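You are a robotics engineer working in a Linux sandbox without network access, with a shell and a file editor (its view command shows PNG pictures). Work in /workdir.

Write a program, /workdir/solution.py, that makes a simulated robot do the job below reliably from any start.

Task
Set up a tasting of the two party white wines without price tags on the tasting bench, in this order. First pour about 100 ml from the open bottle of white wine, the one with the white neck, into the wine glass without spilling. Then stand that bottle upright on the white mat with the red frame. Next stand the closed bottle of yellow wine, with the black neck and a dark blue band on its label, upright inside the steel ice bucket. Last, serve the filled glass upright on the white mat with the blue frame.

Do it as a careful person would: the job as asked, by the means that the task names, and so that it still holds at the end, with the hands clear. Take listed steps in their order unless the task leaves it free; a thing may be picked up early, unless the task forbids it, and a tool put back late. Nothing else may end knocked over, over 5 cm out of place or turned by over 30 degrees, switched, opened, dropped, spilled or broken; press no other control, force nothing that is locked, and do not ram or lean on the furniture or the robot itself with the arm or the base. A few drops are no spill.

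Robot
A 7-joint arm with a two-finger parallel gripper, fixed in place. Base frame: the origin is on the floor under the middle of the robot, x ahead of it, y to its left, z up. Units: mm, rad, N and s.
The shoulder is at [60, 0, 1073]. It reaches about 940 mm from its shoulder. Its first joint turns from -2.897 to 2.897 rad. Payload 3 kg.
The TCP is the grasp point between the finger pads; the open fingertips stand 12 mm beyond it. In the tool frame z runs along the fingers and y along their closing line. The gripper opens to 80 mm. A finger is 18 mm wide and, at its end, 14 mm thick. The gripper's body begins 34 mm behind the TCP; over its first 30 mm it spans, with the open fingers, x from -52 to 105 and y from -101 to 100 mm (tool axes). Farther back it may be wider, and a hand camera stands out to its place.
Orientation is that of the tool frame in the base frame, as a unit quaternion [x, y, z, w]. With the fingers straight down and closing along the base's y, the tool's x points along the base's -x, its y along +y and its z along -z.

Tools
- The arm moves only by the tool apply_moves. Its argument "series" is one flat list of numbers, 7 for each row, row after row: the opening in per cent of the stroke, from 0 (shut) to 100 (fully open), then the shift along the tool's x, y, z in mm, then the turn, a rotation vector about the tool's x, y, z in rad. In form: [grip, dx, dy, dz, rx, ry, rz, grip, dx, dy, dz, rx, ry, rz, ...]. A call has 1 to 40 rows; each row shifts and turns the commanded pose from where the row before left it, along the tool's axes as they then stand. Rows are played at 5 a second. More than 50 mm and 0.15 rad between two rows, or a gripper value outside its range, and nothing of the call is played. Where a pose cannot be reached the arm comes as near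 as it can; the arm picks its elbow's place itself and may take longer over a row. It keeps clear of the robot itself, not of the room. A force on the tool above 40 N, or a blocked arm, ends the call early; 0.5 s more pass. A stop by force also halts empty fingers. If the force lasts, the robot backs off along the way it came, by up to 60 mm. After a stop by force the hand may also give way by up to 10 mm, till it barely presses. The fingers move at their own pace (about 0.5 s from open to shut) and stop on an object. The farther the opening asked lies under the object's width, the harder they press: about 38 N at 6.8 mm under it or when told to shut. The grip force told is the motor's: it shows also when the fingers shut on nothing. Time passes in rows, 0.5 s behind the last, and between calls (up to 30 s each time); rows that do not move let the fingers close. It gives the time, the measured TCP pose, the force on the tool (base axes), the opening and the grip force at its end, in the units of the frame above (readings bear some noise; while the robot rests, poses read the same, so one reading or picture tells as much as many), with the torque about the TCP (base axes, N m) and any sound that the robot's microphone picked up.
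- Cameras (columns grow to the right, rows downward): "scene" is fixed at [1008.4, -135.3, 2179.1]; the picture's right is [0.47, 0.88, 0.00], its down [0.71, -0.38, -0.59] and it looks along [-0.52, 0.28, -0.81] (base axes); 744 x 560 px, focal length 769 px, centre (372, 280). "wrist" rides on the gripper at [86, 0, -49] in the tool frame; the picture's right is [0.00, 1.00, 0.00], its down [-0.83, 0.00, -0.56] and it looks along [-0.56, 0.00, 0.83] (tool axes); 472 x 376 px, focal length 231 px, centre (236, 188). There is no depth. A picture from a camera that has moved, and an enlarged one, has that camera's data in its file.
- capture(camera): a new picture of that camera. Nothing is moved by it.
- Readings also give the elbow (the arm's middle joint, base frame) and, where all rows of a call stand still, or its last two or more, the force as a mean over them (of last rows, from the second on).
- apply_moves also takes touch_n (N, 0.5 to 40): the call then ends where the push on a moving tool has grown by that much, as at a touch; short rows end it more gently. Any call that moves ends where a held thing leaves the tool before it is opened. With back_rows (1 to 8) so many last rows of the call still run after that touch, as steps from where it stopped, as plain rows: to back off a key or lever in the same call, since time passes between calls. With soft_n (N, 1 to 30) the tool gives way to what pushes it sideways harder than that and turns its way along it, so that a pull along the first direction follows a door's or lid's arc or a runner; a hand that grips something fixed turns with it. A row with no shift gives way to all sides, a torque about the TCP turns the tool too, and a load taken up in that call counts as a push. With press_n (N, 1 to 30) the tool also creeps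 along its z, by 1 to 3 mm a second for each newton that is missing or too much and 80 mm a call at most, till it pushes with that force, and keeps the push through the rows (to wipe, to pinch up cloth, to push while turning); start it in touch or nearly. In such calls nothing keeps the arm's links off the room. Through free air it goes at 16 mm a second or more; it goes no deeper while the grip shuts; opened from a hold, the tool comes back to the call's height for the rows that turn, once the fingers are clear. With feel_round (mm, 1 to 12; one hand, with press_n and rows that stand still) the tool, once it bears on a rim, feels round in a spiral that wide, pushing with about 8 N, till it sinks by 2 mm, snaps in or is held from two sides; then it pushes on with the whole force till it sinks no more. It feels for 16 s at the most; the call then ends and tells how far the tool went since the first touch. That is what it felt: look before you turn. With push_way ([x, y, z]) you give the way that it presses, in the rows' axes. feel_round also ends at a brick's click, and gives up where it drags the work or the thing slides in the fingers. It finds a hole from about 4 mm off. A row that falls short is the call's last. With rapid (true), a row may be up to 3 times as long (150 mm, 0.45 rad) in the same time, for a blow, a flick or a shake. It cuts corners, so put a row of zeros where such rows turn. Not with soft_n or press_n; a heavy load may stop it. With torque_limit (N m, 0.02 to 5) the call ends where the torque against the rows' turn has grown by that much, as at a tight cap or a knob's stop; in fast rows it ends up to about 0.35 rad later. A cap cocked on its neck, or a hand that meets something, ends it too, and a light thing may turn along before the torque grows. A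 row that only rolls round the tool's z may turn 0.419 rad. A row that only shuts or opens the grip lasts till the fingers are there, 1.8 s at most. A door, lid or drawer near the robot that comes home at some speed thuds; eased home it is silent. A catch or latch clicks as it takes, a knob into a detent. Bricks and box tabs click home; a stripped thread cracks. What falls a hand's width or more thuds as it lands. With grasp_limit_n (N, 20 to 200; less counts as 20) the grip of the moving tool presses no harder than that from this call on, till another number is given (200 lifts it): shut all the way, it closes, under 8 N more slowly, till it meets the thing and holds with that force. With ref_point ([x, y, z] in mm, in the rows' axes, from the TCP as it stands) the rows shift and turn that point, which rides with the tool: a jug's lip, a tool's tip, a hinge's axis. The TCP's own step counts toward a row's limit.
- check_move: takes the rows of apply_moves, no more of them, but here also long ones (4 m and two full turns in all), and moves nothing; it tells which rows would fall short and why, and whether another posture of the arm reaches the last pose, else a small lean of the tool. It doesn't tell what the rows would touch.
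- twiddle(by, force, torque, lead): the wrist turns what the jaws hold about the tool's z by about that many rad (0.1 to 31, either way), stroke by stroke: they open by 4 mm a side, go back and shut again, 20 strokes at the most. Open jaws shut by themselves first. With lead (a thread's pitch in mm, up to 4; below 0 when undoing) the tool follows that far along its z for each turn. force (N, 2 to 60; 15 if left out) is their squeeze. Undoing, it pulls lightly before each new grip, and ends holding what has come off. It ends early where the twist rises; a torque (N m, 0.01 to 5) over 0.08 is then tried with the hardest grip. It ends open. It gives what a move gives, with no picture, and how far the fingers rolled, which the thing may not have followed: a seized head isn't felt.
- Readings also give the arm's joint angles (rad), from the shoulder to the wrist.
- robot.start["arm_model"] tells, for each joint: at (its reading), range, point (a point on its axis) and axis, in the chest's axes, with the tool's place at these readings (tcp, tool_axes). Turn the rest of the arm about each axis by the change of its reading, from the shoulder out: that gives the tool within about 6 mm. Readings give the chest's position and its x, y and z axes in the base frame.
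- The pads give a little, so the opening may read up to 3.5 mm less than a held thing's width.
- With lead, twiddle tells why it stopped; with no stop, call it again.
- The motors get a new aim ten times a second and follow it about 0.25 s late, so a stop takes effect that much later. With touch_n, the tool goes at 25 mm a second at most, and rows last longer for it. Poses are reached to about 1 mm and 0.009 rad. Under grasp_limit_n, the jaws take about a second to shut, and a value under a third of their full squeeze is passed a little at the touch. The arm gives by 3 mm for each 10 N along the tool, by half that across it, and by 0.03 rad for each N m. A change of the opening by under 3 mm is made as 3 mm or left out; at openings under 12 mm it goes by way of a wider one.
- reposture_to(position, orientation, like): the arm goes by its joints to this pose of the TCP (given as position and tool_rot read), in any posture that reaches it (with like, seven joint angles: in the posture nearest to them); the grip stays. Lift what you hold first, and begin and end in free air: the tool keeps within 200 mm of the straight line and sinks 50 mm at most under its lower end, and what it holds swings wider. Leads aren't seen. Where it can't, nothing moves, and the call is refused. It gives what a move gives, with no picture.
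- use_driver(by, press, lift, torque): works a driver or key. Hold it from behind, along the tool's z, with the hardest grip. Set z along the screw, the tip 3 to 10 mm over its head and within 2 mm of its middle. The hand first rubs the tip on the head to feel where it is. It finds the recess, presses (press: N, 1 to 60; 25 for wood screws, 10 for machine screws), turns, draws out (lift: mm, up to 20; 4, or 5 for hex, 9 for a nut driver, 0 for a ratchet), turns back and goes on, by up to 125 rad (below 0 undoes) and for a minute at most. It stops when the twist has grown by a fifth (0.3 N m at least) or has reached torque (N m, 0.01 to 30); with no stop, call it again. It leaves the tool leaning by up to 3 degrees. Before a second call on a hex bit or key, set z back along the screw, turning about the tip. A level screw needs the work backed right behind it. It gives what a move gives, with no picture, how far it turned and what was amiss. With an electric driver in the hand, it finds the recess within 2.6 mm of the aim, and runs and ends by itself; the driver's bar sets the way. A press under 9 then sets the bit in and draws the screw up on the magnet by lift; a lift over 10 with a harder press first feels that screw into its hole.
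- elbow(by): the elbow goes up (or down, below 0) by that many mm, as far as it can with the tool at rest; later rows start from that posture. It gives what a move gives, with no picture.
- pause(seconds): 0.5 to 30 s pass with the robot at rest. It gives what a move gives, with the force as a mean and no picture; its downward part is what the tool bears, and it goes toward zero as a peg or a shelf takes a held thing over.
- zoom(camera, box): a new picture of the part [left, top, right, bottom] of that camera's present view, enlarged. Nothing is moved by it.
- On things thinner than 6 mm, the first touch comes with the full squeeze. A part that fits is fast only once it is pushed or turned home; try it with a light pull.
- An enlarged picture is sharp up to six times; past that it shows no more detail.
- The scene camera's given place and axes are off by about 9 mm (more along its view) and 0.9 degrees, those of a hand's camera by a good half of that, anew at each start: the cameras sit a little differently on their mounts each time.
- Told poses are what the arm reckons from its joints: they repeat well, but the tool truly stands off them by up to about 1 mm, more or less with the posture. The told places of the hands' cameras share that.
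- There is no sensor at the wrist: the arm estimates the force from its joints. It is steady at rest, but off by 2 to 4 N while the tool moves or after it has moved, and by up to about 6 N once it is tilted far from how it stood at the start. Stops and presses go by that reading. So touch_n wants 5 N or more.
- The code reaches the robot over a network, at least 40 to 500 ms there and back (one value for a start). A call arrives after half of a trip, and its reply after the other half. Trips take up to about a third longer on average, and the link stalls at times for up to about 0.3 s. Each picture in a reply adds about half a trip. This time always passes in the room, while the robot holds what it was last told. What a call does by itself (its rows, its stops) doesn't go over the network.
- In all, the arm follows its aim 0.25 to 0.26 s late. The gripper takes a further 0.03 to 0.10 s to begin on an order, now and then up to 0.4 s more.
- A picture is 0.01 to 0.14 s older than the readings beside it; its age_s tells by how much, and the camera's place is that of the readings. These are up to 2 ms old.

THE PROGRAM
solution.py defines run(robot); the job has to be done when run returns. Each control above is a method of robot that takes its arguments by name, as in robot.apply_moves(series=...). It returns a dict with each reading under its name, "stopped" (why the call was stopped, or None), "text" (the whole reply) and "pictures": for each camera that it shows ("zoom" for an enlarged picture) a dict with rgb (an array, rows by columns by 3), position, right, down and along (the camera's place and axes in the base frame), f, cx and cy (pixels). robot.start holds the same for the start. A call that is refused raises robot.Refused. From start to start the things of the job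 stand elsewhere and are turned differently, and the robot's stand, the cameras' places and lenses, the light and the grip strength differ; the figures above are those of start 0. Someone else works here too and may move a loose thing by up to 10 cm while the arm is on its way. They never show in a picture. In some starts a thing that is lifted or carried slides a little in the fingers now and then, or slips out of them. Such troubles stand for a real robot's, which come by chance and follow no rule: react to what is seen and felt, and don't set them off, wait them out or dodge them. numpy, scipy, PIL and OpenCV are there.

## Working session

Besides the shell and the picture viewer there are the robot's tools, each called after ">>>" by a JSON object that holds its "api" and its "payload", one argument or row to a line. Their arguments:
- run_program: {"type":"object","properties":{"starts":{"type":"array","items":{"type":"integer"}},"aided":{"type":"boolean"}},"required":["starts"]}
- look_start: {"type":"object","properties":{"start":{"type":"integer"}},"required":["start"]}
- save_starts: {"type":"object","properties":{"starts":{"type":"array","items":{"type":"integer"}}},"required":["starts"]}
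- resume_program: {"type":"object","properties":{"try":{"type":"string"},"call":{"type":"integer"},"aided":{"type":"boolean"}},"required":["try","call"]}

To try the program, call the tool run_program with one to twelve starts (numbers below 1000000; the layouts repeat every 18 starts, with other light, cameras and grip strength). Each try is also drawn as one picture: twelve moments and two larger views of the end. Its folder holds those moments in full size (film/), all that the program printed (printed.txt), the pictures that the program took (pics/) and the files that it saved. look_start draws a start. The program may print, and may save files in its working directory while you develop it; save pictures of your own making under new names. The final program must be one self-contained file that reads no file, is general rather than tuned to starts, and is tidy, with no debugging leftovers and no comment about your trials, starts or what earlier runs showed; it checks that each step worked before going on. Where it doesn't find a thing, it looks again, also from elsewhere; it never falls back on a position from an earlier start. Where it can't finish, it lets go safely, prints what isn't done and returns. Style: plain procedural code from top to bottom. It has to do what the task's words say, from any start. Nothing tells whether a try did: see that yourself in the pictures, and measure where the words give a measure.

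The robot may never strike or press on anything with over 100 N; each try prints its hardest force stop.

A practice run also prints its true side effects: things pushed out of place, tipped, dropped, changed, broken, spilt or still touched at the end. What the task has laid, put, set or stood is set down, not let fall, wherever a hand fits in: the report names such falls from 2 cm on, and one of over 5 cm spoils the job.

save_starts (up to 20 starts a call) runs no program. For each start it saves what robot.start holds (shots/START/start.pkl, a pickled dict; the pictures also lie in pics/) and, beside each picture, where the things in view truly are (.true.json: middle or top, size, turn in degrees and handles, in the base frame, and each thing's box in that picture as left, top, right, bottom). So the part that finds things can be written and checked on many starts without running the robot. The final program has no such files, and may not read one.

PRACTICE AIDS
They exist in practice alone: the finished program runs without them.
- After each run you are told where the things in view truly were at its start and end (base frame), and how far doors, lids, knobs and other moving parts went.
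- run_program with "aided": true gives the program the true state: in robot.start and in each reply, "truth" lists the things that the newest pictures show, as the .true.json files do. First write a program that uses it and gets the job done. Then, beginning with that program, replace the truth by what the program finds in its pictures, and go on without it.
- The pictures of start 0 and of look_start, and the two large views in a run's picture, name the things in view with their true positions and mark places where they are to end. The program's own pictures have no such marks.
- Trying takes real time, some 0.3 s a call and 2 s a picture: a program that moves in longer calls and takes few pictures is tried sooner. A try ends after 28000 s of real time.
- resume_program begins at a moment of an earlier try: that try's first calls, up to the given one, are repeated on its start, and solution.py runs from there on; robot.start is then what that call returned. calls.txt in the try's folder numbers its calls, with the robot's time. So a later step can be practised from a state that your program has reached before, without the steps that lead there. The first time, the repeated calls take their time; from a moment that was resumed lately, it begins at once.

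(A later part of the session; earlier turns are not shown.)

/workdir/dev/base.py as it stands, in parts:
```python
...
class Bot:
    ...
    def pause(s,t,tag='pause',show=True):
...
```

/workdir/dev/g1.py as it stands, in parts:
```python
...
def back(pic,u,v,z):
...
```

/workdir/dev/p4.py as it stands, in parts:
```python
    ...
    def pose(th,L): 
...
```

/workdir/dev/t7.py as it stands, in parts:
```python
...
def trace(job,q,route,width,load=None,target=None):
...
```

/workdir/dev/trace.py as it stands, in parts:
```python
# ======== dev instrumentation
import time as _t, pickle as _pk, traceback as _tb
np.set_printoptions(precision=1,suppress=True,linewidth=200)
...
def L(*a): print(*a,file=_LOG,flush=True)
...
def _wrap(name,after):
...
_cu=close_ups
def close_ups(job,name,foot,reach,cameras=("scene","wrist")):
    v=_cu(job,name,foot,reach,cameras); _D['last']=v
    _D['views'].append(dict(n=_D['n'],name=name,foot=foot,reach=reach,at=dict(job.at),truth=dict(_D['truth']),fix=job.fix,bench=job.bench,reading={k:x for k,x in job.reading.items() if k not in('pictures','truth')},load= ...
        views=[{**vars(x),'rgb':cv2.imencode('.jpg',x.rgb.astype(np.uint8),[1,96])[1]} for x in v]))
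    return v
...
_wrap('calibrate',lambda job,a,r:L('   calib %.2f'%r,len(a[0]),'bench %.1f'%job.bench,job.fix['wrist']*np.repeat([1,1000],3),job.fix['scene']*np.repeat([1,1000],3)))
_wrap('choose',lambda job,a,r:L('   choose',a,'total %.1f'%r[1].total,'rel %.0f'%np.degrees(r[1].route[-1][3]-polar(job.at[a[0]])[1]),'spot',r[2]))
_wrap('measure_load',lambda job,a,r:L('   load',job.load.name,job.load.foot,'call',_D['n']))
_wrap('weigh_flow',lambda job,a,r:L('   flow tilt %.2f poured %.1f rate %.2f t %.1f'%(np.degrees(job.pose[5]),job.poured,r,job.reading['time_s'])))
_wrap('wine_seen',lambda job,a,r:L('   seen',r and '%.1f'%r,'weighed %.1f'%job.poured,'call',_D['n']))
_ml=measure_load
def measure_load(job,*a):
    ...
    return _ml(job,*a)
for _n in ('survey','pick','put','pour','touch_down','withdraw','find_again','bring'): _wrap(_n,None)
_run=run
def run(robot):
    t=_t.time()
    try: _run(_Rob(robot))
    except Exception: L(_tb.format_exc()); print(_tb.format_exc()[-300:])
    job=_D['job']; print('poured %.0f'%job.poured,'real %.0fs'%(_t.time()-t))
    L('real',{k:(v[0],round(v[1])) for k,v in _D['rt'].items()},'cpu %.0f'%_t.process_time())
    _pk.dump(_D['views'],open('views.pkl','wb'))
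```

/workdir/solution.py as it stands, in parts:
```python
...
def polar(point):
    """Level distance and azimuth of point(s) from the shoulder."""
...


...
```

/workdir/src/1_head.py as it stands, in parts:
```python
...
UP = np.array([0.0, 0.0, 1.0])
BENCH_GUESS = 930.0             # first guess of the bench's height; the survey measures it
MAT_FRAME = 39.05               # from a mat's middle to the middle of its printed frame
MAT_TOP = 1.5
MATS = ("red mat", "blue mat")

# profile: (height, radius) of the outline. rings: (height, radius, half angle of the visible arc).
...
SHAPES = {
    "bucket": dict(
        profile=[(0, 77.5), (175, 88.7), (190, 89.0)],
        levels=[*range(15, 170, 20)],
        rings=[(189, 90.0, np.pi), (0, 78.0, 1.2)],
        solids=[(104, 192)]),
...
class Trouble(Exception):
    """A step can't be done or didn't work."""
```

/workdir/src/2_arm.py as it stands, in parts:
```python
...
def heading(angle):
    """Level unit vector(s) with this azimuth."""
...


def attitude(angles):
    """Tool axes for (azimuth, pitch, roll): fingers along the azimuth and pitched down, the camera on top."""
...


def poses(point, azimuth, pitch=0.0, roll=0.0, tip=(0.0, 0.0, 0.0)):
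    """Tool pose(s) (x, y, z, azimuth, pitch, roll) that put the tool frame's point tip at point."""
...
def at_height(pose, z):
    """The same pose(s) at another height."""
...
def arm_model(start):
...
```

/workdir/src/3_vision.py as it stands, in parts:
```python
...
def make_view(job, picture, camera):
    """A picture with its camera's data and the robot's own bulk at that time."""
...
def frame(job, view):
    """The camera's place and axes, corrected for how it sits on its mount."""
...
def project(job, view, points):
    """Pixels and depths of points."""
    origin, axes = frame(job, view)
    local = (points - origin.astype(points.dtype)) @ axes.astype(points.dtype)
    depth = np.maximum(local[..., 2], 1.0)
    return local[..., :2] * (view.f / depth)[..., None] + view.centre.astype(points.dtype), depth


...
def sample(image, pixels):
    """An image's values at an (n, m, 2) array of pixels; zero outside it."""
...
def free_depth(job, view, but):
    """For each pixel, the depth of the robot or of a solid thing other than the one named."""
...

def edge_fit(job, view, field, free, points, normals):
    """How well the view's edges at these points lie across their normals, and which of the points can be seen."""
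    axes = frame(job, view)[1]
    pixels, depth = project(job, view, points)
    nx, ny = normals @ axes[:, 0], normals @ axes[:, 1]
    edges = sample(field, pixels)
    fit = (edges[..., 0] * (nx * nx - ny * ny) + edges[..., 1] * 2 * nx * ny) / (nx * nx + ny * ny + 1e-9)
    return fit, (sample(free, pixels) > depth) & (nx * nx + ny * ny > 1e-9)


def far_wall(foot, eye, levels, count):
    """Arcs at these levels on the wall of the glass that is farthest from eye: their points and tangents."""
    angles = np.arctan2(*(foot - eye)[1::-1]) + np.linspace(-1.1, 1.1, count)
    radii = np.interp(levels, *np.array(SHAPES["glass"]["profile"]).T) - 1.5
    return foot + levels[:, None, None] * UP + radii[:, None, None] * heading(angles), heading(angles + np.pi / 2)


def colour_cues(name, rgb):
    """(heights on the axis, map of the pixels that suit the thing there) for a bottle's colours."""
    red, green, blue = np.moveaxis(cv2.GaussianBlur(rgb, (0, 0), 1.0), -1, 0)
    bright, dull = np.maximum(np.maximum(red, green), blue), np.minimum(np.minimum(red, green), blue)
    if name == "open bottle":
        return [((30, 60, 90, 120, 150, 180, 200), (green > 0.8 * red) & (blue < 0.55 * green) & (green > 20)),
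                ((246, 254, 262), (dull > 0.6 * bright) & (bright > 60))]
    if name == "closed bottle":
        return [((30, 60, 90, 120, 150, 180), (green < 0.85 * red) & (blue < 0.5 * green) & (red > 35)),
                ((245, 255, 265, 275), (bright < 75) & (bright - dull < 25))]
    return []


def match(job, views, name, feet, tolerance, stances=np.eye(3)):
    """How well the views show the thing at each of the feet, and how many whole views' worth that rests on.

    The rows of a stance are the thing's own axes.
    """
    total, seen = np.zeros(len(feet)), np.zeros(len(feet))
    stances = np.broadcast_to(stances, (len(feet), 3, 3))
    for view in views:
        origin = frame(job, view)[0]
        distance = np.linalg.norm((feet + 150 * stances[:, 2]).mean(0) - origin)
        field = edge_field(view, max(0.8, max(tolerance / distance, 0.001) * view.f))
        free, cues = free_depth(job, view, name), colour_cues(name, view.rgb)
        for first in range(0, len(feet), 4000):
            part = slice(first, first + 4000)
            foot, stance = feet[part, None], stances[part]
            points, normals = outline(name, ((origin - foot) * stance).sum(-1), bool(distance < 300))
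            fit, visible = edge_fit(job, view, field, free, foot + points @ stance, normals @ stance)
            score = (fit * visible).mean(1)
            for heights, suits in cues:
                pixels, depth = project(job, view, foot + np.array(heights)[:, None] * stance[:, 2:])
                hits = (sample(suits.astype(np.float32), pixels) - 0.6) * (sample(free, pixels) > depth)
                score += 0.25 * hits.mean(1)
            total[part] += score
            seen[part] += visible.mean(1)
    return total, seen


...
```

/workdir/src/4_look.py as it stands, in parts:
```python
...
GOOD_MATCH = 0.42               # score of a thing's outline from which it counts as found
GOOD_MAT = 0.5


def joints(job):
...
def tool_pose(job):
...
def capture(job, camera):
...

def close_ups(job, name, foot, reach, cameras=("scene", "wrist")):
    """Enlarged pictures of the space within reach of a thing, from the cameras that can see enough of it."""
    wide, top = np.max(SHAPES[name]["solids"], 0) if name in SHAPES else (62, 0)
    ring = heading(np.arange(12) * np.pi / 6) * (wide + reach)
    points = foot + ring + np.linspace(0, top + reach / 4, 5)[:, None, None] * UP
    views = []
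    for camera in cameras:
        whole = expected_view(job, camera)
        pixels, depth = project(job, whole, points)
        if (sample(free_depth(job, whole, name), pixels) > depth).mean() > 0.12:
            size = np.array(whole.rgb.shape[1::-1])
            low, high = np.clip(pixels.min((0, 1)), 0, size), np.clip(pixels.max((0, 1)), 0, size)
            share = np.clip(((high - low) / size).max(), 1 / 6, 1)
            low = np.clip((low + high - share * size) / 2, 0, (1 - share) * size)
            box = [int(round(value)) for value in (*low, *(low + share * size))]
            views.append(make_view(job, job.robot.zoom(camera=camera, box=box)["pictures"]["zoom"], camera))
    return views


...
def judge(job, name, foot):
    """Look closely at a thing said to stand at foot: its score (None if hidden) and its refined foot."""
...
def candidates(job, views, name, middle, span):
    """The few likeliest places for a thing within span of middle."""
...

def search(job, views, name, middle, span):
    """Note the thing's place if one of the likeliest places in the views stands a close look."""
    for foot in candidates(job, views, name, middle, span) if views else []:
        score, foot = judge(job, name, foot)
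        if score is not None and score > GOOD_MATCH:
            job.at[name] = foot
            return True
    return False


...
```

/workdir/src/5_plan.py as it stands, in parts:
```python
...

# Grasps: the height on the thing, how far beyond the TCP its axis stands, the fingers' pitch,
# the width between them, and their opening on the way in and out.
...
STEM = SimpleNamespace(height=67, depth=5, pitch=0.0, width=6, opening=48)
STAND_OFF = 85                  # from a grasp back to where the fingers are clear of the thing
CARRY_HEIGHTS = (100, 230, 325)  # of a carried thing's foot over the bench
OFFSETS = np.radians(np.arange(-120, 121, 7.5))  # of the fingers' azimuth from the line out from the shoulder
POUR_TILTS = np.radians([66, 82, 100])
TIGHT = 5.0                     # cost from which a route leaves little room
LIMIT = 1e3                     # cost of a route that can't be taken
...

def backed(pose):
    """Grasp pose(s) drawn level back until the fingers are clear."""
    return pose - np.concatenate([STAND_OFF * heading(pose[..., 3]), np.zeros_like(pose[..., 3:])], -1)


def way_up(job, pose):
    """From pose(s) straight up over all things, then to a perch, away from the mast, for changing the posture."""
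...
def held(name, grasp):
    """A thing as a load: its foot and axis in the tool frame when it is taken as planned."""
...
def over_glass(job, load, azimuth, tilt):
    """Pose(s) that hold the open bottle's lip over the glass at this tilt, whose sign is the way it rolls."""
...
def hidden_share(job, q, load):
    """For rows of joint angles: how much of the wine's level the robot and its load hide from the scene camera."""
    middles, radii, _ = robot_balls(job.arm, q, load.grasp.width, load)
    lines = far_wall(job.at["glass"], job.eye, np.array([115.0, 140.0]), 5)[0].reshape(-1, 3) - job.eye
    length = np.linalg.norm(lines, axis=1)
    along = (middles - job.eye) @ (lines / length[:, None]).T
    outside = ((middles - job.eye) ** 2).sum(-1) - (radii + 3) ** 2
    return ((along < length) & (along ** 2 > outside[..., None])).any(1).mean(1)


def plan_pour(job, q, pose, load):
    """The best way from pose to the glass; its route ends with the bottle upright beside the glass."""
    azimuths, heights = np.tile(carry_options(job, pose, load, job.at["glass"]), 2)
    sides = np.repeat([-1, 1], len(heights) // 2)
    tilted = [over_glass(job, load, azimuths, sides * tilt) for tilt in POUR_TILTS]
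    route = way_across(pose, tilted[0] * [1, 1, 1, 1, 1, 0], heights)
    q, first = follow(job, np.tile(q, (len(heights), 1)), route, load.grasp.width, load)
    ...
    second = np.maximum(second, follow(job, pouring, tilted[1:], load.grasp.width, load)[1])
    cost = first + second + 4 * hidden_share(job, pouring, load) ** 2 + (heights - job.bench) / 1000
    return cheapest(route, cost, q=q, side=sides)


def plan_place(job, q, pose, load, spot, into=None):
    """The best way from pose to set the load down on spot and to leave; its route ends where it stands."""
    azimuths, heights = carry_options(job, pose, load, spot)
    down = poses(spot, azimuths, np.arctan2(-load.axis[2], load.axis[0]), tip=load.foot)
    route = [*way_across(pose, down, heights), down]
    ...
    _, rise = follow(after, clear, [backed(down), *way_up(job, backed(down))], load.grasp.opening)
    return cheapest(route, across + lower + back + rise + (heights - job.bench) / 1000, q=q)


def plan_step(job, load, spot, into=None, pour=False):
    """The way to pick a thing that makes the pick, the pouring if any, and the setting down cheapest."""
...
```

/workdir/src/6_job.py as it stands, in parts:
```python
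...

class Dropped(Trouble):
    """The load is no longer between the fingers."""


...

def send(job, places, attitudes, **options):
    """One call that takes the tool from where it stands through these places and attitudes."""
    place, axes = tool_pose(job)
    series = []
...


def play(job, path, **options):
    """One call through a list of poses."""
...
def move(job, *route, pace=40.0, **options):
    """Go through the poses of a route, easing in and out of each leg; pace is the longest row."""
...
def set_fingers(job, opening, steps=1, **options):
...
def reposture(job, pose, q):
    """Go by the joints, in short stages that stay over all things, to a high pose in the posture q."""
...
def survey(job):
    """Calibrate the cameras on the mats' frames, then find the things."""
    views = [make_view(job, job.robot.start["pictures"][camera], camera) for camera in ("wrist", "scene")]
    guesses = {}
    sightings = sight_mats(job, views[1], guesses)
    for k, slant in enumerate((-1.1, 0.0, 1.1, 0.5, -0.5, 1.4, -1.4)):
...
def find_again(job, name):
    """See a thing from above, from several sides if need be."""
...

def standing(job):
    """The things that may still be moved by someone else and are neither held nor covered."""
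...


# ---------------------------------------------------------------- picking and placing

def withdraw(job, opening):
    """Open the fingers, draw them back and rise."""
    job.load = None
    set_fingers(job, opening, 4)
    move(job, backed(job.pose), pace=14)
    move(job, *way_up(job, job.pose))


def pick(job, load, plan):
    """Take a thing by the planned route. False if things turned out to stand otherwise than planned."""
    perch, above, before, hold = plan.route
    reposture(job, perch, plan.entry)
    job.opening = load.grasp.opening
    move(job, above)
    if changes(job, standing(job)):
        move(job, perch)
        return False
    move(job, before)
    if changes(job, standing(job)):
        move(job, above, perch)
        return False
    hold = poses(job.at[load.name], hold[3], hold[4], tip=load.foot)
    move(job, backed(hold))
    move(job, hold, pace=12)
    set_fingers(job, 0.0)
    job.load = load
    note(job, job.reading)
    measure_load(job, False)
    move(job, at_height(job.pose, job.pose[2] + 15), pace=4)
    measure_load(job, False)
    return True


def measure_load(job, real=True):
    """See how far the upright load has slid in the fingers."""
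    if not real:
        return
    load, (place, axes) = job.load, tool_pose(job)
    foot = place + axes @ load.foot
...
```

```bash
cd /workdir; cp -r src src_old1; python - <<'E'
# ---- head
s=open('src/1_head.py').read()
s=s.replace('''    """A step can't be done or didn't work."""''','''    """A step can't be done as things stand, or didn't work."""''')
open('src/1_head.py','w').write(s)

# ---- vision
s=open('src/3_vision.py').read()
a=s.index('def edge_fit('); b=s.index('def colour_cues(')
s=s[:a]+s[b:]
s=s.replace('''        origin = frame(job, view)[0]
        distance''','''        origin, axes = frame(job, view)
        distance''')
s=s.replace('''            fit, visible = edge_fit(job, view, field, free, foot + points @ stance, normals @ stance)
''','''            pixels, depth = project(job, view, foot + points @ stance)
            nx, ny, _ = np.moveaxis(normals @ (stance @ axes), -1, 0)
            visible = (sample(free, pixels) > depth) & (nx * nx + ny * ny > 1e-9)
            edges = sample(field, pixels)
            fit = (edges[..., 0] * (nx * nx - ny * ny) + edges[..., 1] * 2 * nx * ny) / (nx * nx + ny * ny + 1e-9)
''')
s+='''

def far_wall(foot, eye, levels, count):
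    """Points on arcs at these levels on the wall of the glass that is farthest from eye."""
    angles = np.arctan2(*(foot - eye)[1::-1]) + np.linspace(-1.1, 1.1, count)
    radii = np.interp(levels, *np.array(SHAPES["glass"]["profile"]).T) - 1.5
    return foot + levels[:, None, None] * UP + radii[:, None, None] * heading(angles)
'''
open('src/3_vision.py','w').write(s)

# ---- look
s=open('src/4_look.py').read()
a=s.index('def search(')
s=s[:a]+'''def search(job, views, name, middle, span, least=GOOD_MATCH):
    """Note the thing's place if one of the likeliest places in the views stands a close look."""
    for foot in candidates(job, views, name, middle, span) if views else []:
        score, foot = judge(job, name, foot)
        if score is not None and score > least:
            job.at[name] = foot
            return True
    return False


def recheck(job, name):
    """Bring a thing's place up to date. True if it was seen, None if its place is hidden, False if it is gone."""
    score, foot = judge(job, name, job.at[name])
    if score is not None and score > GOOD_MATCH:
        job.at[name] = foot
        return True
    if search(job, close_ups(job, name, job.at[name], 115), name, job.at[name], 125, SURE_MATCH):
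        return True
    return None if score is None else False


def loose_things(job):
    """The things and mats that are neither held nor done with."""
    return [name for name in job.at if name not in job.settled and (job.load is None or name != job.load.name)]


def changed(job, goal):
    """Look at the goal and the loose things again: whether one of them has been moved.

    One that can't be found from here stops the step, unless that was a false alarm before.
    """
    moved = False
    for name in loose_things(job):
        if name in SHAPES or name == goal:
            before = job.at[name]
            if recheck(job, name) is False and name not in job.doubted:
                job.doubted.append(name)
                raise Trouble(f"the {name} is not where it was")
            moved |= np.linalg.norm(job.at[name] - before) > 8
    return moved


def measure_load(job):
    """See how far the load has slid and leant in the fingers. False if the scene camera can't tell."""
    load, grasp, (place, axes) = job.load, job.load.grasp, tool_pose(job)
    views = close_ups(job, load.name, place + axes @ load.foot - 25 * axes @ load.axis, 40, ["scene"], axes @ load.axis)
    best = np.array([25.0, 0.0, 0.0, 0.0])
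    for spans, steps, tolerance in (((31, 3, 0, grasp.lean), (2, 3, 1, 1), 1.5),
                                    ((2, 1.5, 1.5, min(grasp.lean, 1)), (1, 1.5, 1.5, 0.25), 0.6)):
        ticks = [np.arange(-span, span + step / 2, step) for span, step in zip(spans, steps)]
        trials = best + np.stack(np.meshgrid(*ticks), -1).reshape(-1, 4)
        slide, depth, aside, lean = trials.T
        stances = attitude(np.column_stack([0 * lean, grasp.pitch + np.radians(lean), 0 * lean]))
        feet = np.column_stack([0 * aside, aside, grasp.depth + depth]) - (grasp.height + slide)[:, None] * stances[:, 2]
        total, seen = match(job, views, load.name, place + feet @ axes.T, tolerance, stances @ axes.T)
        scores = total / np.maximum(seen, 0.5)
        k = (scores - 0.004 * (depth ** 2 + lean ** 2)).argmax()
        best = trials[k]
    if scores[k] < SURE_MATCH or seen[k] < 0.4:
        return False
    load.foot, load.axis = feet[k] * [1, 0, 1], stances[k, 2]
    return True


def wall_colours(job):
    """The colours on the far wall of the glass, a row for each of LEVELS; not a number where it is hidden."""
    foot = job.at["glass"]
    for view in close_ups(job, "glass", foot, 12, ["scene"]):
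        pixels, depth = project(job, view, far_wall(foot, frame(job, view)[0], LEVELS, 60))
        colours = sample(cv2.GaussianBlur(np.log(view.rgb + 15), (0, 0), 0.0004 * view.f), pixels)
        return np.where((sample(free_depth(job, view, "glass"), pixels) > depth)[..., None], colours, np.nan)
    return np.full((len(LEVELS), 60, 3), np.nan)


def wine_seen(job, before):
    """The wine in the glass, from the level up to which its wall looks otherwise than before; None if none shows."""
    change = wall_colours(job) - before
    visible = np.isfinite(change[..., 0])
    change = np.nan_to_num(change)
    shade = change.mean(-1)
    strength = np.clip((np.linalg.norm(change - shade[..., None], axis=-1) + abs(shade) / 4) / 0.12, 0, 1)
    rows = strength.sum(1) / np.maximum(visible.sum(1), 1)
    steps = np.correlate(rows, np.repeat([1, 0, -1], [12, 1, 12]) / 12, "valid")
    k = steps.argmax()
    if steps[k] < 0.25 or visible[k:].sum(1)[:45].min() < 15:
        return None
    return np.interp(LEVELS[k + 12], GLASS_LEVELS, GLASS_VOLUMES)
'''
s=s.replace('''GOOD_MAT = 0.5
''','''SURE_MATCH = 0.5                # the same for a thing that isn't where it is expected
GOOD_MAT = 0.5
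LEVELS = np.arange(100, 175, 0.5)
# Where the wine's edge shows on the far wall of the glass, and what the glass then holds.
GLASS_LEVELS = (107, 112, 117, 122, 127, 132, 137, 142, 170)
GLASS_VOLUMES = (8, 17, 30, 46, 64, 84, 106, 128, 245)
''')
s=s.replace('''def close_ups(job, name, foot, reach, cameras=("scene", "wrist")):''','''def close_ups(job, name, foot, reach, cameras=("scene", "wrist"), axis=UP):''')
s=s.replace('''    ring = heading(np.arange(12) * np.pi / 6) * (wide + reach)
    points = foot + ring + np.linspace(0, top + reach / 4, 5)[:, None, None] * UP
''','''    ring = heading(np.arange(12) * np.pi / 6) * (wide + reach)
    points = foot + ring + np.linspace(0, top + reach * 0.6, 5)[:, None, None] * axis
''').replace("top + reach * 0.6","top + min(reach, 40) * 0.7")
open('src/4_look.py','w').write(s)

# ---- plan
s=open('src/5_plan.py').read()
a=s.index('# Grasps:'); b=s.index('STAND_OFF = 85')
s=s[:a]+'''# Grasps: the height on the thing, how far beyond the TCP its axis stands, the fingers' pitch, the width
# between them, their opening on the way in and out, and the degrees that the thing may come to lean in them.
BODY = SimpleNamespace(height=115, depth=5, pitch=0.0, width=72, opening=80, lean=9)
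NECK = SimpleNamespace(height=243, depth=0, pitch=0.35, width=29, opening=64, lean=0)
STEM = SimpleNamespace(height=67, depth=5, pitch=0.0, width=7, opening=48, lean=0)
'''+s[b:]
s=s.replace("CARRY_HEIGHTS = (100, 230, 325)  # of a carried thing's foot over the bench","CARRY_HEIGHTS = (100, 230, 325)  # of a carried thing's foot over the bench; the last clears all things")
s=s.replace('''def backed(pose):
    """Grasp pose(s) drawn level back until the fingers are clear."""
    return pose - np.concatenate([STAND_OFF * heading''','''def backed(pose, by=STAND_OFF):
    """Grasp pose(s) drawn level back until the fingers are clear."""
    return pose - np.concatenate([by * heading''')
s=s.replace("far_wall(job.at[\"glass\"], job.eye, np.array([115.0, 140.0]), 5)[0].reshape","far_wall(job.at[\"glass\"], job.eye, np.array([115.0, 150.0]), 5).reshape")
s=s.replace("** 2 + (heights - job.bench) / 1000","** 2 + (heights.max() - heights) / 150")
s=s.replace("rise + (heights - job.bench) / 1000","rise + (heights.max() - heights) / 150")
s=s.replace('''def plan_place(job, q, pose, load, spot, into=None):''','''def upright_pitch(load):
    """The fingers' pitch that holds the load upright."""
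    return np.arctan2(-load.axis[2], load.axis[0])


def plan_place(job, q, pose, load, spot, into=None):''').replace("np.arctan2(-load.axis[2], load.axis[0]), tip","upright_pitch(load), tip")
open('src/5_plan.py','w').write(s)

# ---- job
s=open('src/6_job.py').read()
a=s.index('class Dropped'); b=s.index('def send(')
s=s[:a]+'''EMPTY = 3.0                     # opening under which the fingers hold nothing


def note(job, reply):
    """Keep a reply's readings, and raise if the load has gone."""
    job.reading = reply
    if job.load is not None and reply["width"] < EMPTY:
        raise Trouble(f"the {job.load.name} slipped out of the fingers")
    return reply


'''+s[b:]
s=s.replace('''    views = [make_view(job, job.robot.start["pictures"][camera], camera) for camera in ("wrist", "scene")]
    guesses = {}
''','''    job.at, guesses = {}, {}
    views = [capture(job, "wrist"), capture(job, "scene")]
''')
a=s.index('def standing(')
s=s[:a].rstrip()+'''


# ---------------------------------------------------------------- picking and placing

def withdraw(job):
    """Open the fingers, draw them back from what stands between them, and rise."""
    if job.load is not None:
        opening, job.load = job.load.grasp.opening, None
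        set_fingers(job, opening, 4)
    nearest = min(np.linalg.norm(job.at[name][:2] - job.pose[:2]) for name in SHAPES if name != "bucket")
    move(job, backed(job.pose, np.clip(STAND_OFF + 10 - nearest, 0, STAND_OFF)), pace=14)
    move(job, *way_up(job, job.pose))


def pick(job, load, plan, goal):
    """Take a thing by the planned route. False if things turn out to stand otherwise than planned."""
    perch, above, before, hold = plan.route
    reposture(job, perch, plan.entry)
    job.opening = load.grasp.opening
    move(job, above)
    if changed(job, goal):
        move(job, perch)
        return False
    move(job, before)
    if changed(job, goal):
        move(job, above, perch)
        return False
    hold = poses(job.at[load.name], hold[3], hold[4], tip=load.foot)
    move(job, backed(hold))
    move(job, hold, pace=12)
    job.load = load
    set_fingers(job, 0.0)
    if abs(job.reading["width"] - load.grasp.width) > 6:
        withdraw(job)
        raise Trouble(f"the fingers did not close on the {load.name}")
    return True


def touch_down(job, down):
    """Lower the load until the bench bears it: at the expected height, or else twice at the same one."""
    felt = np.inf
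    for _ in range(6):
        note(job, job.robot.pause(seconds=0.8))
        heights = np.arange(job.pose[2] - 1.2, down[2] - 16, -1.2)[:40]
        if not len(heights):
            break
        if play(job, [at_height(down, z) for z in heights], touch_n=6)["stopped"]:
            if job.pose[2] < down[2] + 6 or felt - job.pose[2] < 2.5:
                return
            felt = job.pose[2]
    raise Trouble(f"the {job.load.name} met nothing to stand on")


def spot_for(job, goal):
    """Where a thing's foot is when it stands at the goal."""
    return job.at[goal] + (BUCKET_FLOOR if goal == "bucket" else MAT_TOP) * UP


def put(job, goal=None, spot=None):
    """Carry the load to its goal, or to a free spot, set it down and withdraw."""
    load = job.load
    for _ in range(5):
        plan = plan_place(job, joints(job), job.pose, load, spot_for(job, goal) if goal else spot, goal)
        if plan.cost >= LIMIT:
            raise Trouble(f"no room to set the {load.name} down")
        _, lifted, over, down = plan.route
        move(job, lifted, pace=25)
        if changed(job, goal):
            continue
        move(job, over, pace=25)
        if changed(job, goal):
            continue
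        measured = measure_load(job)
        spot = spot_for(job, goal) if goal else spot
        move(job, poses(spot + 65 * UP, down[3], upright_pitch(load), tip=load.foot), pace=25)
        if not changed(job, goal):
            break
        move(job, over, pace=25)
    else:
        raise Trouble("things keep moving")
    measured |= measure_load(job)
    spot = spot_for(job, goal) if goal else spot
    down = poses(spot, down[3], upright_pitch(load), tip=load.foot)
    move(job, at_height(down, down[2] + (25 if measured else 65)), pace=15)
    touch_down(job, down)
    job.at[load.name] = spot
    withdraw(job)
    find_again(job, load.name)


def free_spots(job, name):
    """Places on the bench where a thing may stand for a while."""
    return [spot for spot in job.spots
            if all(np.linalg.norm(spot - foot) > (190 if other == "bucket" else 120)
                   for other, foot in job.at.items() if other != name)]


def park(job):
    """Set the load down where it came from or on a free spot, whichever leaves the most room."""
    spots = [job.at[job.load.name], *free_spots(job, job.load.name)]
    put(job, spot=min(spots, key=lambda spot: plan_place(job, joints(job), job.pose, job.load, spot).cost))


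def choose(job, load, goal, pouring):
    """How to take a thing, and the free spot to take it to first if the direct way is too tight, else None."""
    plan = plan_step(job, load, spot_for(job, goal), goal, pouring)
    best, stage = plan.total, None
    for spot in free_spots(job, load.name):
        if best > 2 * TIGHT + 3 * pouring and np.linalg.norm(spot - job.at[load.name]) > 60:
            first = plan_step(job, load, spot)
            if first.total + TIGHT < min(best, LIMIT):
                there = SimpleNamespace(**{**vars(job), "at": {**job.at, load.name: spot}})
                total = first.total + TIGHT + plan_step(there, load, spot_for(job, goal), goal, pouring).total
                if total < best:
                    best, plan, stage = total, first, spot
    if best >= LIMIT:
        raise Trouble(f"no room to handle the {load.name}")
    return plan, stage


def take(job, name, grasp, goal, pouring=False):
    """Get a thing into the hand in such a way that it can go to its goal."""
    for _ in range(6):
        load = held(name, grasp)
        plan, stage = choose(job, load, goal, pouring)
        if pick(job, load, plan, goal):
            if stage is None:
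                return
            put(job, spot=stage)
    raise Trouble(f"the {name} could not be taken")


def bring(job, name, grasp, goal):
    """Stand a thing at its goal and see that it is there."""
    if job.load is None:
        take(job, name, grasp, goal)
    put(job, goal)
    recheck(job, goal)
    if np.linalg.norm(job.at[name][:2] - job.at[goal][:2]) > (35 if goal == "bucket" else 20):
        raise Trouble(f"the {name} did not get to the {goal}")
    job.settled += [name, goal]


# ---------------------------------------------------------------- pouring

SERVING = 100.0
NEWTONS_PER_ML = 0.00973
# What one more degree of tilt lets out of the bottle at most, from these tilts on.
TILT_DEGREES, TILT_YIELDS = (68, 74, 78, 81, 84), (8, 14, 25, 37, 45)


def weigh_flow(job):
    """The ml a second that leave the bottle, from its loss of weight while the arm rests.

    The force reading jumps whenever the arm stirs, so only readings with a steady level force count.
    """
    steady = []
    for _ in range(12):
        reply = note(job, job.robot.pause(seconds=0.5))
        now = np.array([*reply["mean force"], reply["time_s"]])
        steady = [then for then in steady if np.linalg.norm(then[:2] - now[:2]) < 0.09] + [now]
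        if len(steady) > 2 and steady[-1][3] - steady[0][3] > 3.0:
            break
    _, _, weights, times = np.array(steady).T
    return np.polyfit(times, weights, 1)[0] / NEWTONS_PER_ML if len(steady) > 2 else 0.0


def dose(job, azimuth, side):
    """From the first tilt, tip the bottle on in steps until the glass holds a serving; then tip it back.

    The level in the glass counts where it shows, else the weight that the bottle has lost.
    """
    before = wall_colours(job)
    tilt, flow, amount = POUR_TILTS[0], 0.0, 0.0
    while tilt < POUR_TILTS[-1] and job.poured + 1.5 * flow < SERVING - 4:
        began = job.reading["time_s"]
        missing = min(SERVING - job.poured - 4 * flow, 45)
        if missing > 3:
            tilt += np.radians(min(missing / np.interp(np.degrees(tilt) + 0.5, TILT_DEGREES, TILT_YIELDS), 3))
            play(job, [over_glass(job, job.load, azimuth, side * tilt)])
        trickle, flow = max(amount, 0), weigh_flow(job)
        amount = flow * (job.reading["time_s"] - began)
        if job.poured or flow > 2.0:
            job.poured += amount if job.poured else amount + trickle
        seen = wine_seen(job, before)
        if seen is not None and -45 < seen - job.poured < 70:
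            job.poured = seen
    job.poured += 1.5 * max(flow, 0)
    play(job, [over_glass(job, job.load, azimuth, side * angle) for angle in tilt - np.radians([4, 8, 12, 15])])
    note(job, job.robot.pause(seconds=1.5))


def pour(job):
    """Bring the held bottle over the glass and pour what is missing of a serving."""
    load = job.load
    for _ in range(5):
        plan = plan_pour(job, joints(job), job.pose, load)
        if plan.cost >= LIMIT:
            raise Trouble("no room to pour")
        _, lifted, over = plan.route
        move(job, lifted, pace=25)
        if changed(job, "glass"):
            continue
        measure_load(job)
        move(job, over, pace=25)
        if changed(job, "glass"):
            continue
        measure_load(job)
        move(job, over_glass(job, load, over[3], plan.side * POUR_TILTS[0]), pace=25)
        if not changed(job, "glass"):
            break
        move(job, over, pace=25)
    else:
        raise Trouble("things keep moving")
    measure_load(job)
    move(job, over_glass(job, load, over[3], plan.side * POUR_TILTS[0]), pace=15)
    dose(job, over[3], plan.side)
    move(job, over, pace=25)


def serve_wine(job):
    """Take the open bottle and pour from it; it stays in the hand if it can go on to its mat from there."""
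    if job.poured < SERVING - 10:
        take(job, "open bottle", BODY, "red mat", pouring=True)
        pour(job)
        if job.poured < SERVING - 10:
            raise Trouble("too little wine came out")
        if plan_place(job, joints(job), job.pose, job.load, spot_for(job, "red mat"), "red mat").cost > TIGHT:
            park(job)


# ---------------------------------------------------------------- the job

TRIES = 4
STEPS = (
    ("find the things", survey),
    ("pour the wine", serve_wine),
    ("stand the open bottle on the red mat", bring, "open bottle", NECK, "red mat"),
    ("stand the closed bottle in the bucket", bring, "closed bottle", NECK, "bucket"),
    ("serve the glass on the blue mat", bring, "glass", STEM, "blue mat"),
)


def free_hand(job):
    """Set down what is held, and bring the hand up clear of all things."""
    if job.load is not None and job.reading["width"] > EMPTY:
        height = job.bench + CARRY_HEIGHTS[1] + job.load.grasp.height
        move(job, at_height(job.pose, max(job.pose[2], height)) * [1, 1, 1, 1, 1, 0], pace=25)
        park(job)
    elif job.load is not None:
        job.at[job.load.name] = np.append(job.pose[:2], job.bench)
        withdraw(job)
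    elif job.spots and job.reading["position"][2] < job.bench + 390:
        withdraw(job)


def attempt(job, step, *arguments):
    """Carry out a step. After a setback free the hand, look at everything afresh and begin the step again."""
    for left in reversed(range(TRIES)):
        try:
            return step(job, *arguments)
        except (Trouble, job.robot.Refused) as trouble:
            print(f"Setback: {trouble}.")
            free_hand(job)
            if not left:
                raise
        for name in loose_things(job) if job.spots else []:
            find_again(job, name)


def run(robot):
    job = SimpleNamespace(
        robot=robot, reading=robot.start, arm=arm_model(robot.start), pose=None, opening=80.0, load=None,
        eye=np.array(robot.start["pictures"]["scene"]["position"]), fix={"wrist": np.zeros(6), "scene": np.zeros(6)},
        bench=BENCH_GUESS, at={}, spots=[], settled=[], doubted=[], poured=0.0)
    for done, (_, step, *arguments) in enumerate(STEPS):
        try:
            attempt(job, step, *arguments)
        except (Trouble, robot.Refused) as trouble:
            print(f"Stopped, as {trouble}. Not done: " + "; ".join(what for what, *_ in STEPS[done:]) + ".")
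            return
    print(f"Done: about {job.poured:.0f} ml poured, both bottles and the glass in their places.")
'''
open('src/6_job.py','w').write(s)
s=open('src/1_head.py').read()
s=s.replace("MAT_TOP = 1.5\n","MAT_TOP = 1.5\nBUCKET_FLOOR = 4.0\n")
open('src/1_head.py','w').write(s)
E
python dev/t5.py 3
```

```text
0 [0.6] -82:0.1 hid0.0 P-98,-1,440:2.3 >-82,440:0.2 | [-0.7] -45:0.1 >-22,568:2.5 | [-0.0] -90:1.0 >-22,392:2039.4 4.7s
1 [0.6] -98:0.1 hid0.0 P-112,-1,440:2.4 >-52,440:0.2 | [-0.7] -45:0.1 >-30,568:1.9 | [-0.6] -75:0.6 >-30,392:1.3 5.0s
2 [0.5] -68:0.1 hid0.0 P-105,-1,440:2.3 >-75,345:2015.1 N[0.0] -68:0.1 >-52,473:2.5 | [-0.6] -82:0.1 >-68,568:1.5 | [-0.0] -60:0.5 >-105,392:1.0 5.7s
3 [0.6] -98:0.1 hid0.0 P-90,1,440:2.3 >-82,440:0.1 | [-0.6] -68:0.1 >-75,568:1.6 | [-0.1] 67:0.9 >38,392:1.6 4.9s
4 [0.6] -105:0.1 hid0.0 P-52,1,440:2.3 >-82,440:0.1 | [-0.5] -68:0.2 >-45,568:1.8 | [-0.7] -45:1.0 >-75,392:1.5 3.5s
5 [-0.1] -52:0.1 hid0.0 P-98,-1,440:2.3 >-68,440:1.8 | [0.7] -68:0.1 >-45,568:1.6 | [-0.1] -52:0.5 >-68,392:1.0 4.7s
6 [0.6] -90:0.1 hid0.0 P-60,1,440:2.3 >-52,440:0.2 | [0.0] -60:0.2 >-38,568:2.1 | [0.0] -75:0.5 >-52,392:1.0 3.8s
7 [0.6] -82:0.2 hid0.0 P-60,1,440:2.3 >-52,440:0.2 | [0.6] 97:0.1 >67,568:1.8 | [-0.0] -52:0.7 >-75,392:3.5 4.8s
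8 [0.6] -98:0.2 hid0.0 P-52,1,440:2.4 >-98,345:3107.2 N[-0.0] 68:0.4 >52,568:2.2 | [-0.5] -98:0.1 >-75,568:1.5 | [0.5] -75:0.5 >-105,392:1.0 5.6s
9 [-0.0] -60:0.1 hid0.1 P-75,1,440:2.4 >-68,440:0.6 | [0.7] -75:0.1 >-45,568:1.6 | [0.0] -82:0.5 >-105,392:1.0 3.4s
10 [0.6] -82:0.1 hid0.0 P-98,-1,440:2.3 >-52,440:0.2 | [0.6] -60:0.1 >-45,568:1.6 | [0.7] 22:0.9 >45,392:1.7 5.2s
11 [-0.0] -83:0.1 hid0.1 P-98,1,440:2.4 >-52,440:0.2 | [0.6] -60:0.1 >-45,568:1.6 | [-0.6] -90:0.5 >-75,392:1.0 3.2s
12 [0.6] -90:0.1 hid0.0 P-75,1,440:2.3 >-68,440:0.4 | [-0.6] -68:0.1 >-45,568:1.6 | [0.0] -105:0.5 >-98,392:1.0 3.4s
13 [0.6] -82:0.1 hid0.0 P-45,1,440:2.3 >-52,440:0.2 | [-0.7] -45:0.1 >-68,568:1.6 | [-0.7] -30:0.6 >-90,392:1.2 4.7s
14 [-0.0] -60:0.2 hid0.2 P-90,1,440:2.7 >-75,440:2.3 | [-0.0] -52:0.1 >-52,568:1.6 | [0.6] -98:0.5 >-60,392:1.0 3.6s
15 [0.6] -82:0.1 hid0.0 P-68,1,440:2.3 >-90,440:1.4 | [0.7] -82:0.1 >-45,568:1.6 | [0.0] -68:0.5 >-82,392:1.0 3.3s
16 [0.5] -75:0.1 hid0.0 P-60,1,440:2.3 >-60,440:0.5 | [0.0] -60:0.1 >-52,568:1.5 | [-0.0] -60:0.5 >-98,392:1.0 3.5s
17 [0.5] -68:0.5 hid0.0 P-60,1,440:3.2 >-82,345:2097.9 N[0.6] 67:0.2 >67,473:1.2 | [-0.5] -82:0.1 >-60,568:1.5 | [0.5] -90:0.5 >-105,392:1.0 4.8s
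```

```bash
cd /workdir; python - <<'E'
t=open('dev/trace.py').read()
t=t.replace('''def close_ups(job,name,foot,reach,cameras=("scene","wrist")):
    v=_cu(job,name,foot,reach,cameras); _D['last']=v''','''def close_ups(job,name,foot,reach,*a):
    v=_cu(job,name,foot,reach,*a); _D['last']=v''')
t=t.replace("""L('   choose',a,'total %.1f'%r[1].total,'rel %.0f'%np.degrees(r[1].route[-1][3]-polar(job.at[a[0]])[1]),'spot',r[2])""","""L('   choose',a[0].name,a[1],'total %.1f'%r[0].total,'rel %.0f'%np.degrees(r[0].route[-1][3]-polar(job.at[a[0].name])[1]),'spot',r[1])""")
t=t.replace("""L('   load',job.load.name,job.load.foot,'call',_D['n'])""","""L('   load',job.load.name,r,job.load.foot,'lean %.1f'%np.degrees(upright_pitch(job.load)-job.load.grasp.pitch),'mid',job.load.foot+{'o':146.5,'c':148,'g':102.5}[job.load.name[0]]*job.load.axis,'true',_D.get('loc'),'call',_D['n'])""")
a=t.index('_ml=measure_load'); b=t.index("for _n in ('survey'")
t=t[:a]+'''_wrap('recheck',lambda job,a,r:r is True or L('   RECHECK',a[0],r))
_print=print
def print(*a,**k):
    _print(*a,**k)
    if 'file' not in k: L('PRINT',*a)
'''+t[b:]
t=t.replace("for _n in ('survey','pick','put','pour','touch_down','withdraw','find_again','bring'): _wrap(_n,None)","""for _n in ('survey','pick','put','pour','touch_down','withdraw','find_again','bring','free_hand','park'): _wrap(_n,None)
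if INJECT:
    def _shift(job,name):
        for _ in range(50):
            p=job.at[name]+heading(_D['rng'].uniform(0,6.28))*_D['rng'].uniform(50,100)
            if all(np.linalg.norm(p-f)>(100 if 'bucket' not in (n,name) else 160) for n,f in job.at.items() if n!=name) and 380<polar(p)[0]<760:
                L('INJECT',name,job.at[name],'->',p); job.at[name]=p; return
    def _inj(fname,what):
        f=globals()[fname]
        def g(job,*a,**k):
            rng=_D.setdefault('rng',np.random.default_rng(int(job.robot.start['pictures']['scene']['rgb'].sum())))
            n=what(job,a); key=(fname,n)
            if n and key not in _D:
                _D[key]=1
                if rng.random()<.35: _shift(job,n)
                elif fname!='take' and rng.random()<.12 and job.pose[2]<job.bench+job.load.grasp.height+10 and job.load.name!='glass':
                    L('INJECT drop'); l=job.load; job.load=None; set_fingers(job,l.grasp.opening); move(job,backed(job.pose,60),pace=14); move(job,at_height(job.pose,job.bench+325)); move(job,backed(job.pose,-60),pace=14); job.load=l; set_fingers(job,0.)
            return f(job,*a,**k)
        globals()[fname]=g
    _inj('take',lambda job,a:a[0]); _inj('put',lambda job,a:a and a[0]); _inj('pour',lambda job,a:'glass')
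STEPS=tuple((w,globals()[f.__name__],*a) for w,f,*a in STEPS)""")
t=t.replace("""    job=_D['job']; print('poured %.0f'%job.poured,'real %.0fs'%(_t.time()-t))""","""    job=_D['job']; L('poured %.0f'%job.poured,'real %.0fs'%(_t.time()-t))""")
t=t.replace("import time as _t,","INJECT=0\nimport time as _t,")
open('dev/trace.py','w').write(t)
E
cat > mk.sh <<'E'
#!/bin/sh
cd /workdir; cat src/[1-6]_*.py > solution.py; [ "$1" = final ] || cat dev/trace.py >> solution.py
[ "$1" = inject ] && sed -i 's/^INJECT=0/INJECT=1/' solution.py
python -c "exec(open('solution.py').read())"; rm -f trace.txt; python -m pyflakes solution.py 2>/dev/null | head
E
./mk.sh inject
```

```text
(no output)
```

>>> {"api": "run_program", "payload": {
  "starts": [54,55,56,59,61,68,70,71],
  "aided": true
}}

```text
start 54: the program ran to its end; ended at 460 s after 315 calls; force stops 0; side effects: none; picture: runs/019_start54/film.png
truly, at the start (base frame, mm): white wine bottle middle [187.0, 559.0, 1076.0], turned 136.0 degrees; wine glass middle [385.0, 479.0, 1032.0], turned -102.0 degrees; beer mat middle [295.0, 374.0, 931.0], turned 57.0 degrees; white wine bottle middle [576.0, 80.0, 1078.0], turned -80.0 degrees; beer mat middle [426.0, 245.0, 931.0], turned -83.0 degrees
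truly, at the end (base frame, mm): white wine bottle middle [294.0, 375.0, 1078.0], turned 117.0 degrees; wine glass middle [425.0, 245.0, 1034.0], turned -102.0 degrees; beer mat middle [295.0, 374.0, 931.0], turned 57.0 degrees; white wine bottle middle [646.0, 307.0, 1082.0], turned -37.0 degrees; beer mat middle [426.0, 245.0, 931.0], turned -83.0 degrees
truly, parts that move: ice bucket handle turns from 93 (shut) to -93 (open) degrees: 93 at the start, 93 to 93 on the way, 93 at the end
Done: about 99 ml poured, both bottles and the glass in their places.

start 55: the program ran to its end; ended at 369 s after 291 calls; force stops 0; side effects: none; picture: runs/019_start55/film.png
truly, at the start (base frame, mm): white wine bottle middle [84.0, 521.0, 1076.0], turned 136.0 degrees; wine glass middle [329.0, 356.0, 1032.0], turned -169.0 degrees; beer mat middle [327.0, 602.0, 931.0], turned 15.0 degrees; white wine bottle middle [617.0, 62.0, 1078.0], turned -71.0 degrees; ice bucket top [615.0, 334.0, 934.0], turned 126.0 degrees; beer mat middle [467.0, 448.0, 931.0], turned 146.0 degrees
truly, at the end (base frame, mm): white wine bottle middle [326.0, 602.0, 1078.0], turned 158.0 degrees; wine glass middle [465.0, 446.0, 1034.0], turned -130.0 degrees; beer mat middle [327.0, 602.0, 931.0], turned 15.0 degrees; white wine bottle middle [615.0, 333.0, 1082.0], turned -32.0 degrees; beer mat middle [467.0, 448.0, 931.0], turned 146.0 degrees; ice bucket handle middle [667.0, 370.0, 1097.0], turned to 93.0 degrees (shut 93.0, open -93.0)
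truly, parts that move: ice bucket handle turns from 93 (shut) to -93 (open) degrees: 93 at the start, 93 to 93 on the way, 93 at the end; kitchen scale tare button slides from 0 (shut) to 2 (open) mm: -0 at the start, -0 to -0 on the way, -0 at the end
Done: about 120 ml poured, both bottles and the glass in their places.

start 56: the program ran to its end; ended at 438 s after 333 calls; force stops 0; side effects: none; picture: runs/019_start56/film.png
truly, at the start (base frame, mm): white wine bottle middle [132.0, 622.0, 1076.0], turned -115.0 degrees; wine glass middle [277.0, 600.0, 1032.0], turned -26.0 degrees; beer mat middle [350.0, 735.0, 931.0], turned 43.0 degrees; white wine bottle middle [451.0, 191.0, 1078.0], turned -165.0 degrees; beer mat middle [287.0, 335.0, 931.0], turned 127.0 degrees; ice bucket handle middle [577.0, 350.0, 1097.0], turned to 93.0 degrees (shut 93.0, open -93.0)
truly, at the end (base frame, mm): white wine bottle middle [350.0, 734.0, 1078.0], turned -116.0 degrees; wine glass middle [288.0, 335.0, 1034.0], turned -85.0 degrees; beer mat middle [350.0, 735.0, 931.0], turned 43.0 degrees; white wine bottle middle [523.0, 389.0, 1082.0], turned -136.0 degrees; beer mat middle [287.0, 335.0, 931.0], turned 127.0 degrees; ice bucket handle middle [577.0, 350.0, 1097.0], turned to 93.0 degrees (shut 93.0, open -93.0)
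truly, parts that move: ice bucket handle turns from 93 (shut) to -93 (open) degrees: 93 at the start, 93 to 93 on the way, 93 at the end; kitchen scale tare button slides from 0 (shut) to 2 (open) mm: -0 at the start, -0 to -0 on the way, -0 at the end
Done: about 97 ml poured, both bottles and the glass in their places.

start 59: the program ran to its end; ended at 500 s after 366 calls; force stops 0; side effects: none; picture: runs/019_start59/film.png
truly, at the start (base frame, mm): white wine bottle middle [227.0, 592.0, 1076.0], turned -12.0 degrees; wine glass middle [383.0, 553.0, 1032.0], turned -136.0 degrees; beer mat middle [403.0, 711.0, 931.0], turned 125.0 degrees; white wine bottle middle [538.0, 197.0, 1078.0], turned -134.0 degrees; ice bucket top [648.0, 393.0, 934.0], turned 135.0 degrees; beer mat middle [443.0, 443.0, 931.0], turned -5.0 degrees
truly, at the end (base frame, mm): white wine bottle middle [404.0, 709.0, 1078.0], turned -7.0 degrees; wine glass middle [442.0, 444.0, 1034.0], turned -161.0 degrees; beer mat middle [403.0, 711.0, 931.0], turned 125.0 degrees; white wine bottle middle [649.0, 394.0, 1082.0], turned -101.0 degrees; beer mat middle [443.0, 443.0, 931.0], turned -5.0 degrees
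truly, parts that move: ice bucket handle turns from 93 (shut) to -93 (open) degrees: 93 at the start, 93 to 93 on the way, 93 at the end; kitchen scale tare button slides from 0 (shut) to 2 (open) mm: -0 at the start, -0 to -0 on the way, -0 at the end
Setback: no room to set the open bottle down.
Done: about 100 ml poured, both bottles and the glass in their places.

start 61: the program ran to its end; ended at 331 s after 304 calls; force stops 0; side effects: none; picture: runs/019_start61/film.png
truly, at the start (base frame, mm): white wine bottle middle [73.0, 573.0, 1076.0], turned 7.0 degrees; wine glass middle [425.0, 435.0, 1032.0], turned 47.0 degrees; beer mat middle [214.0, 643.0, 931.0], turned 17.0 degrees; white wine bottle middle [397.0, 167.0, 1078.0], turned 140.0 degrees; beer mat middle [315.0, 390.0, 931.0], turned -64.0 degrees
truly, at the end (base frame, mm): white wine bottle middle [214.0, 645.0, 1078.0], turned 9.0 degrees; wine glass middle [314.0, 392.0, 1034.0], turned 31.0 degrees; beer mat middle [214.0, 643.0, 931.0], turned 18.0 degrees; white wine bottle middle [538.0, 330.0, 1082.0], turned -174.0 degrees; beer mat middle [315.0, 390.0, 931.0], turned -63.0 degrees
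truly, parts that move: ice bucket handle turns from 93 (shut) to -93 (open) degrees: 93 at the start, 93 to 93 on the way, 93 at the end; kitchen scale tare button slides from 0 (shut) to 2 (open) mm: -0 at the start, -0 to -0 on the way, -0 at the end
Done: about 100 ml poured, both bottles and the glass in their places.

start 68: the program ran to its end; ended at 500 s after 392 calls; force stops 0; side effects: none; picture: runs/019_start68/film.png
truly, at the start (base frame, mm): white wine bottle middle [115.0, 593.0, 1076.0], turned 80.0 degrees; wine glass middle [188.0, 482.0, 1032.0], turned -15.0 degrees; beer mat middle [296.0, 716.0, 931.0], turned -154.0 degrees; white wine bottle middle [563.0, 194.0, 1078.0], turned -97.0 degrees; beer mat middle [401.0, 486.0, 931.0], turned 120.0 degrees
truly, at the end (base frame, mm): white wine bottle middle [296.0, 717.0, 1078.0], turned 46.0 degrees; wine glass middle [400.0, 486.0, 1034.0], turned -4.0 degrees; beer mat middle [296.0, 716.0, 931.0], turned -154.0 degrees; white wine bottle middle [610.0, 427.0, 1082.0], turned -79.0 degrees; beer mat middle [401.0, 486.0, 931.0], turned 120.0 degrees
truly, parts that move: ice bucket handle turns from 93 (shut) to -93 (open) degrees: 93 at the start, 93 to 93 on the way, 93 at the end; kitchen scale tare button slides from 0 (shut) to 2 (open) mm: -0 at the start, -0 to -0 on the way, -0 at the end
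Setback: the open bottle slipped out of the fingers.
Done: about 115 ml poured, both bottles and the glass in their places.

start 70: the program ran to its end; ended at 279 s after 267 calls; force stops 0; side effects: none; picture: runs/019_start70/film.png
truly, at the start (base frame, mm): white wine bottle middle [112.0, 608.0, 1076.0], turned -93.0 degrees; wine glass middle [246.0, 512.0, 1032.0], turned -35.0 degrees; beer mat middle [250.0, 720.0, 931.0], turned -30.0 degrees; white wine bottle middle [494.0, 242.0, 1078.0], turned 116.0 degrees; beer mat middle [356.0, 296.0, 931.0], turned 33.0 degrees
truly, at the end (base frame, mm): white wine bottle middle [249.0, 721.0, 1078.0], turned -88.0 degrees; wine glass middle [355.0, 295.0, 1034.0], turned -97.0 degrees; beer mat middle [250.0, 720.0, 931.0], turned -30.0 degrees; white wine bottle middle [607.0, 401.0, 1082.0], turned 131.0 degrees; beer mat middle [356.0, 296.0, 931.0], turned 33.0 degrees
truly, parts that move: ice bucket handle turns from 93 (shut) to -93 (open) degrees: 93 at the start, 93 to 93 on the way, 93 at the end
Done: about 100 ml poured, both bottles and the glass in their places.

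start 71: the program ran to its end; ended at 396 s after 329 calls; force stops 0; side effects: none; picture: runs/019_start71/film.png
truly, at the start (base frame, mm): white wine bottle middle [176.0, 715.0, 1076.0], turned -177.0 degrees; wine glass middle [147.0, 533.0, 1032.0], turned -51.0 degrees; beer mat middle [299.0, 670.0, 931.0], turned -43.0 degrees; white wine bottle middle [339.0, 218.0, 1078.0], turned -96.0 degrees; ice bucket top [491.0, 372.0, 934.0], turned 135.0 degrees; beer mat middle [215.0, 393.0, 931.0], turned -89.0 degrees
truly, at the end (base frame, mm): white wine bottle middle [296.0, 667.0, 1078.0], turned 167.0 degrees; wine glass middle [212.0, 392.0, 1034.0], turned -78.0 degrees; beer mat middle [299.0, 670.0, 931.0], turned -43.0 degrees; white wine bottle middle [490.0, 372.0, 1082.0], turned -71.0 degrees; beer mat middle [215.0, 393.0, 931.0], turned -89.0 degrees
truly, parts that move: ice bucket handle turns from 93 (shut) to -93 (open) degrees: 93 at the start, 93 to 93 on the way, 93 at the end; kitchen scale tare button slides from 0 (shut) to 2 (open) mm: -0 at the start, -0 to -0 on the way, -0 at the end
Done: about 98 ml poured, both bottles and the glass in their places.
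```

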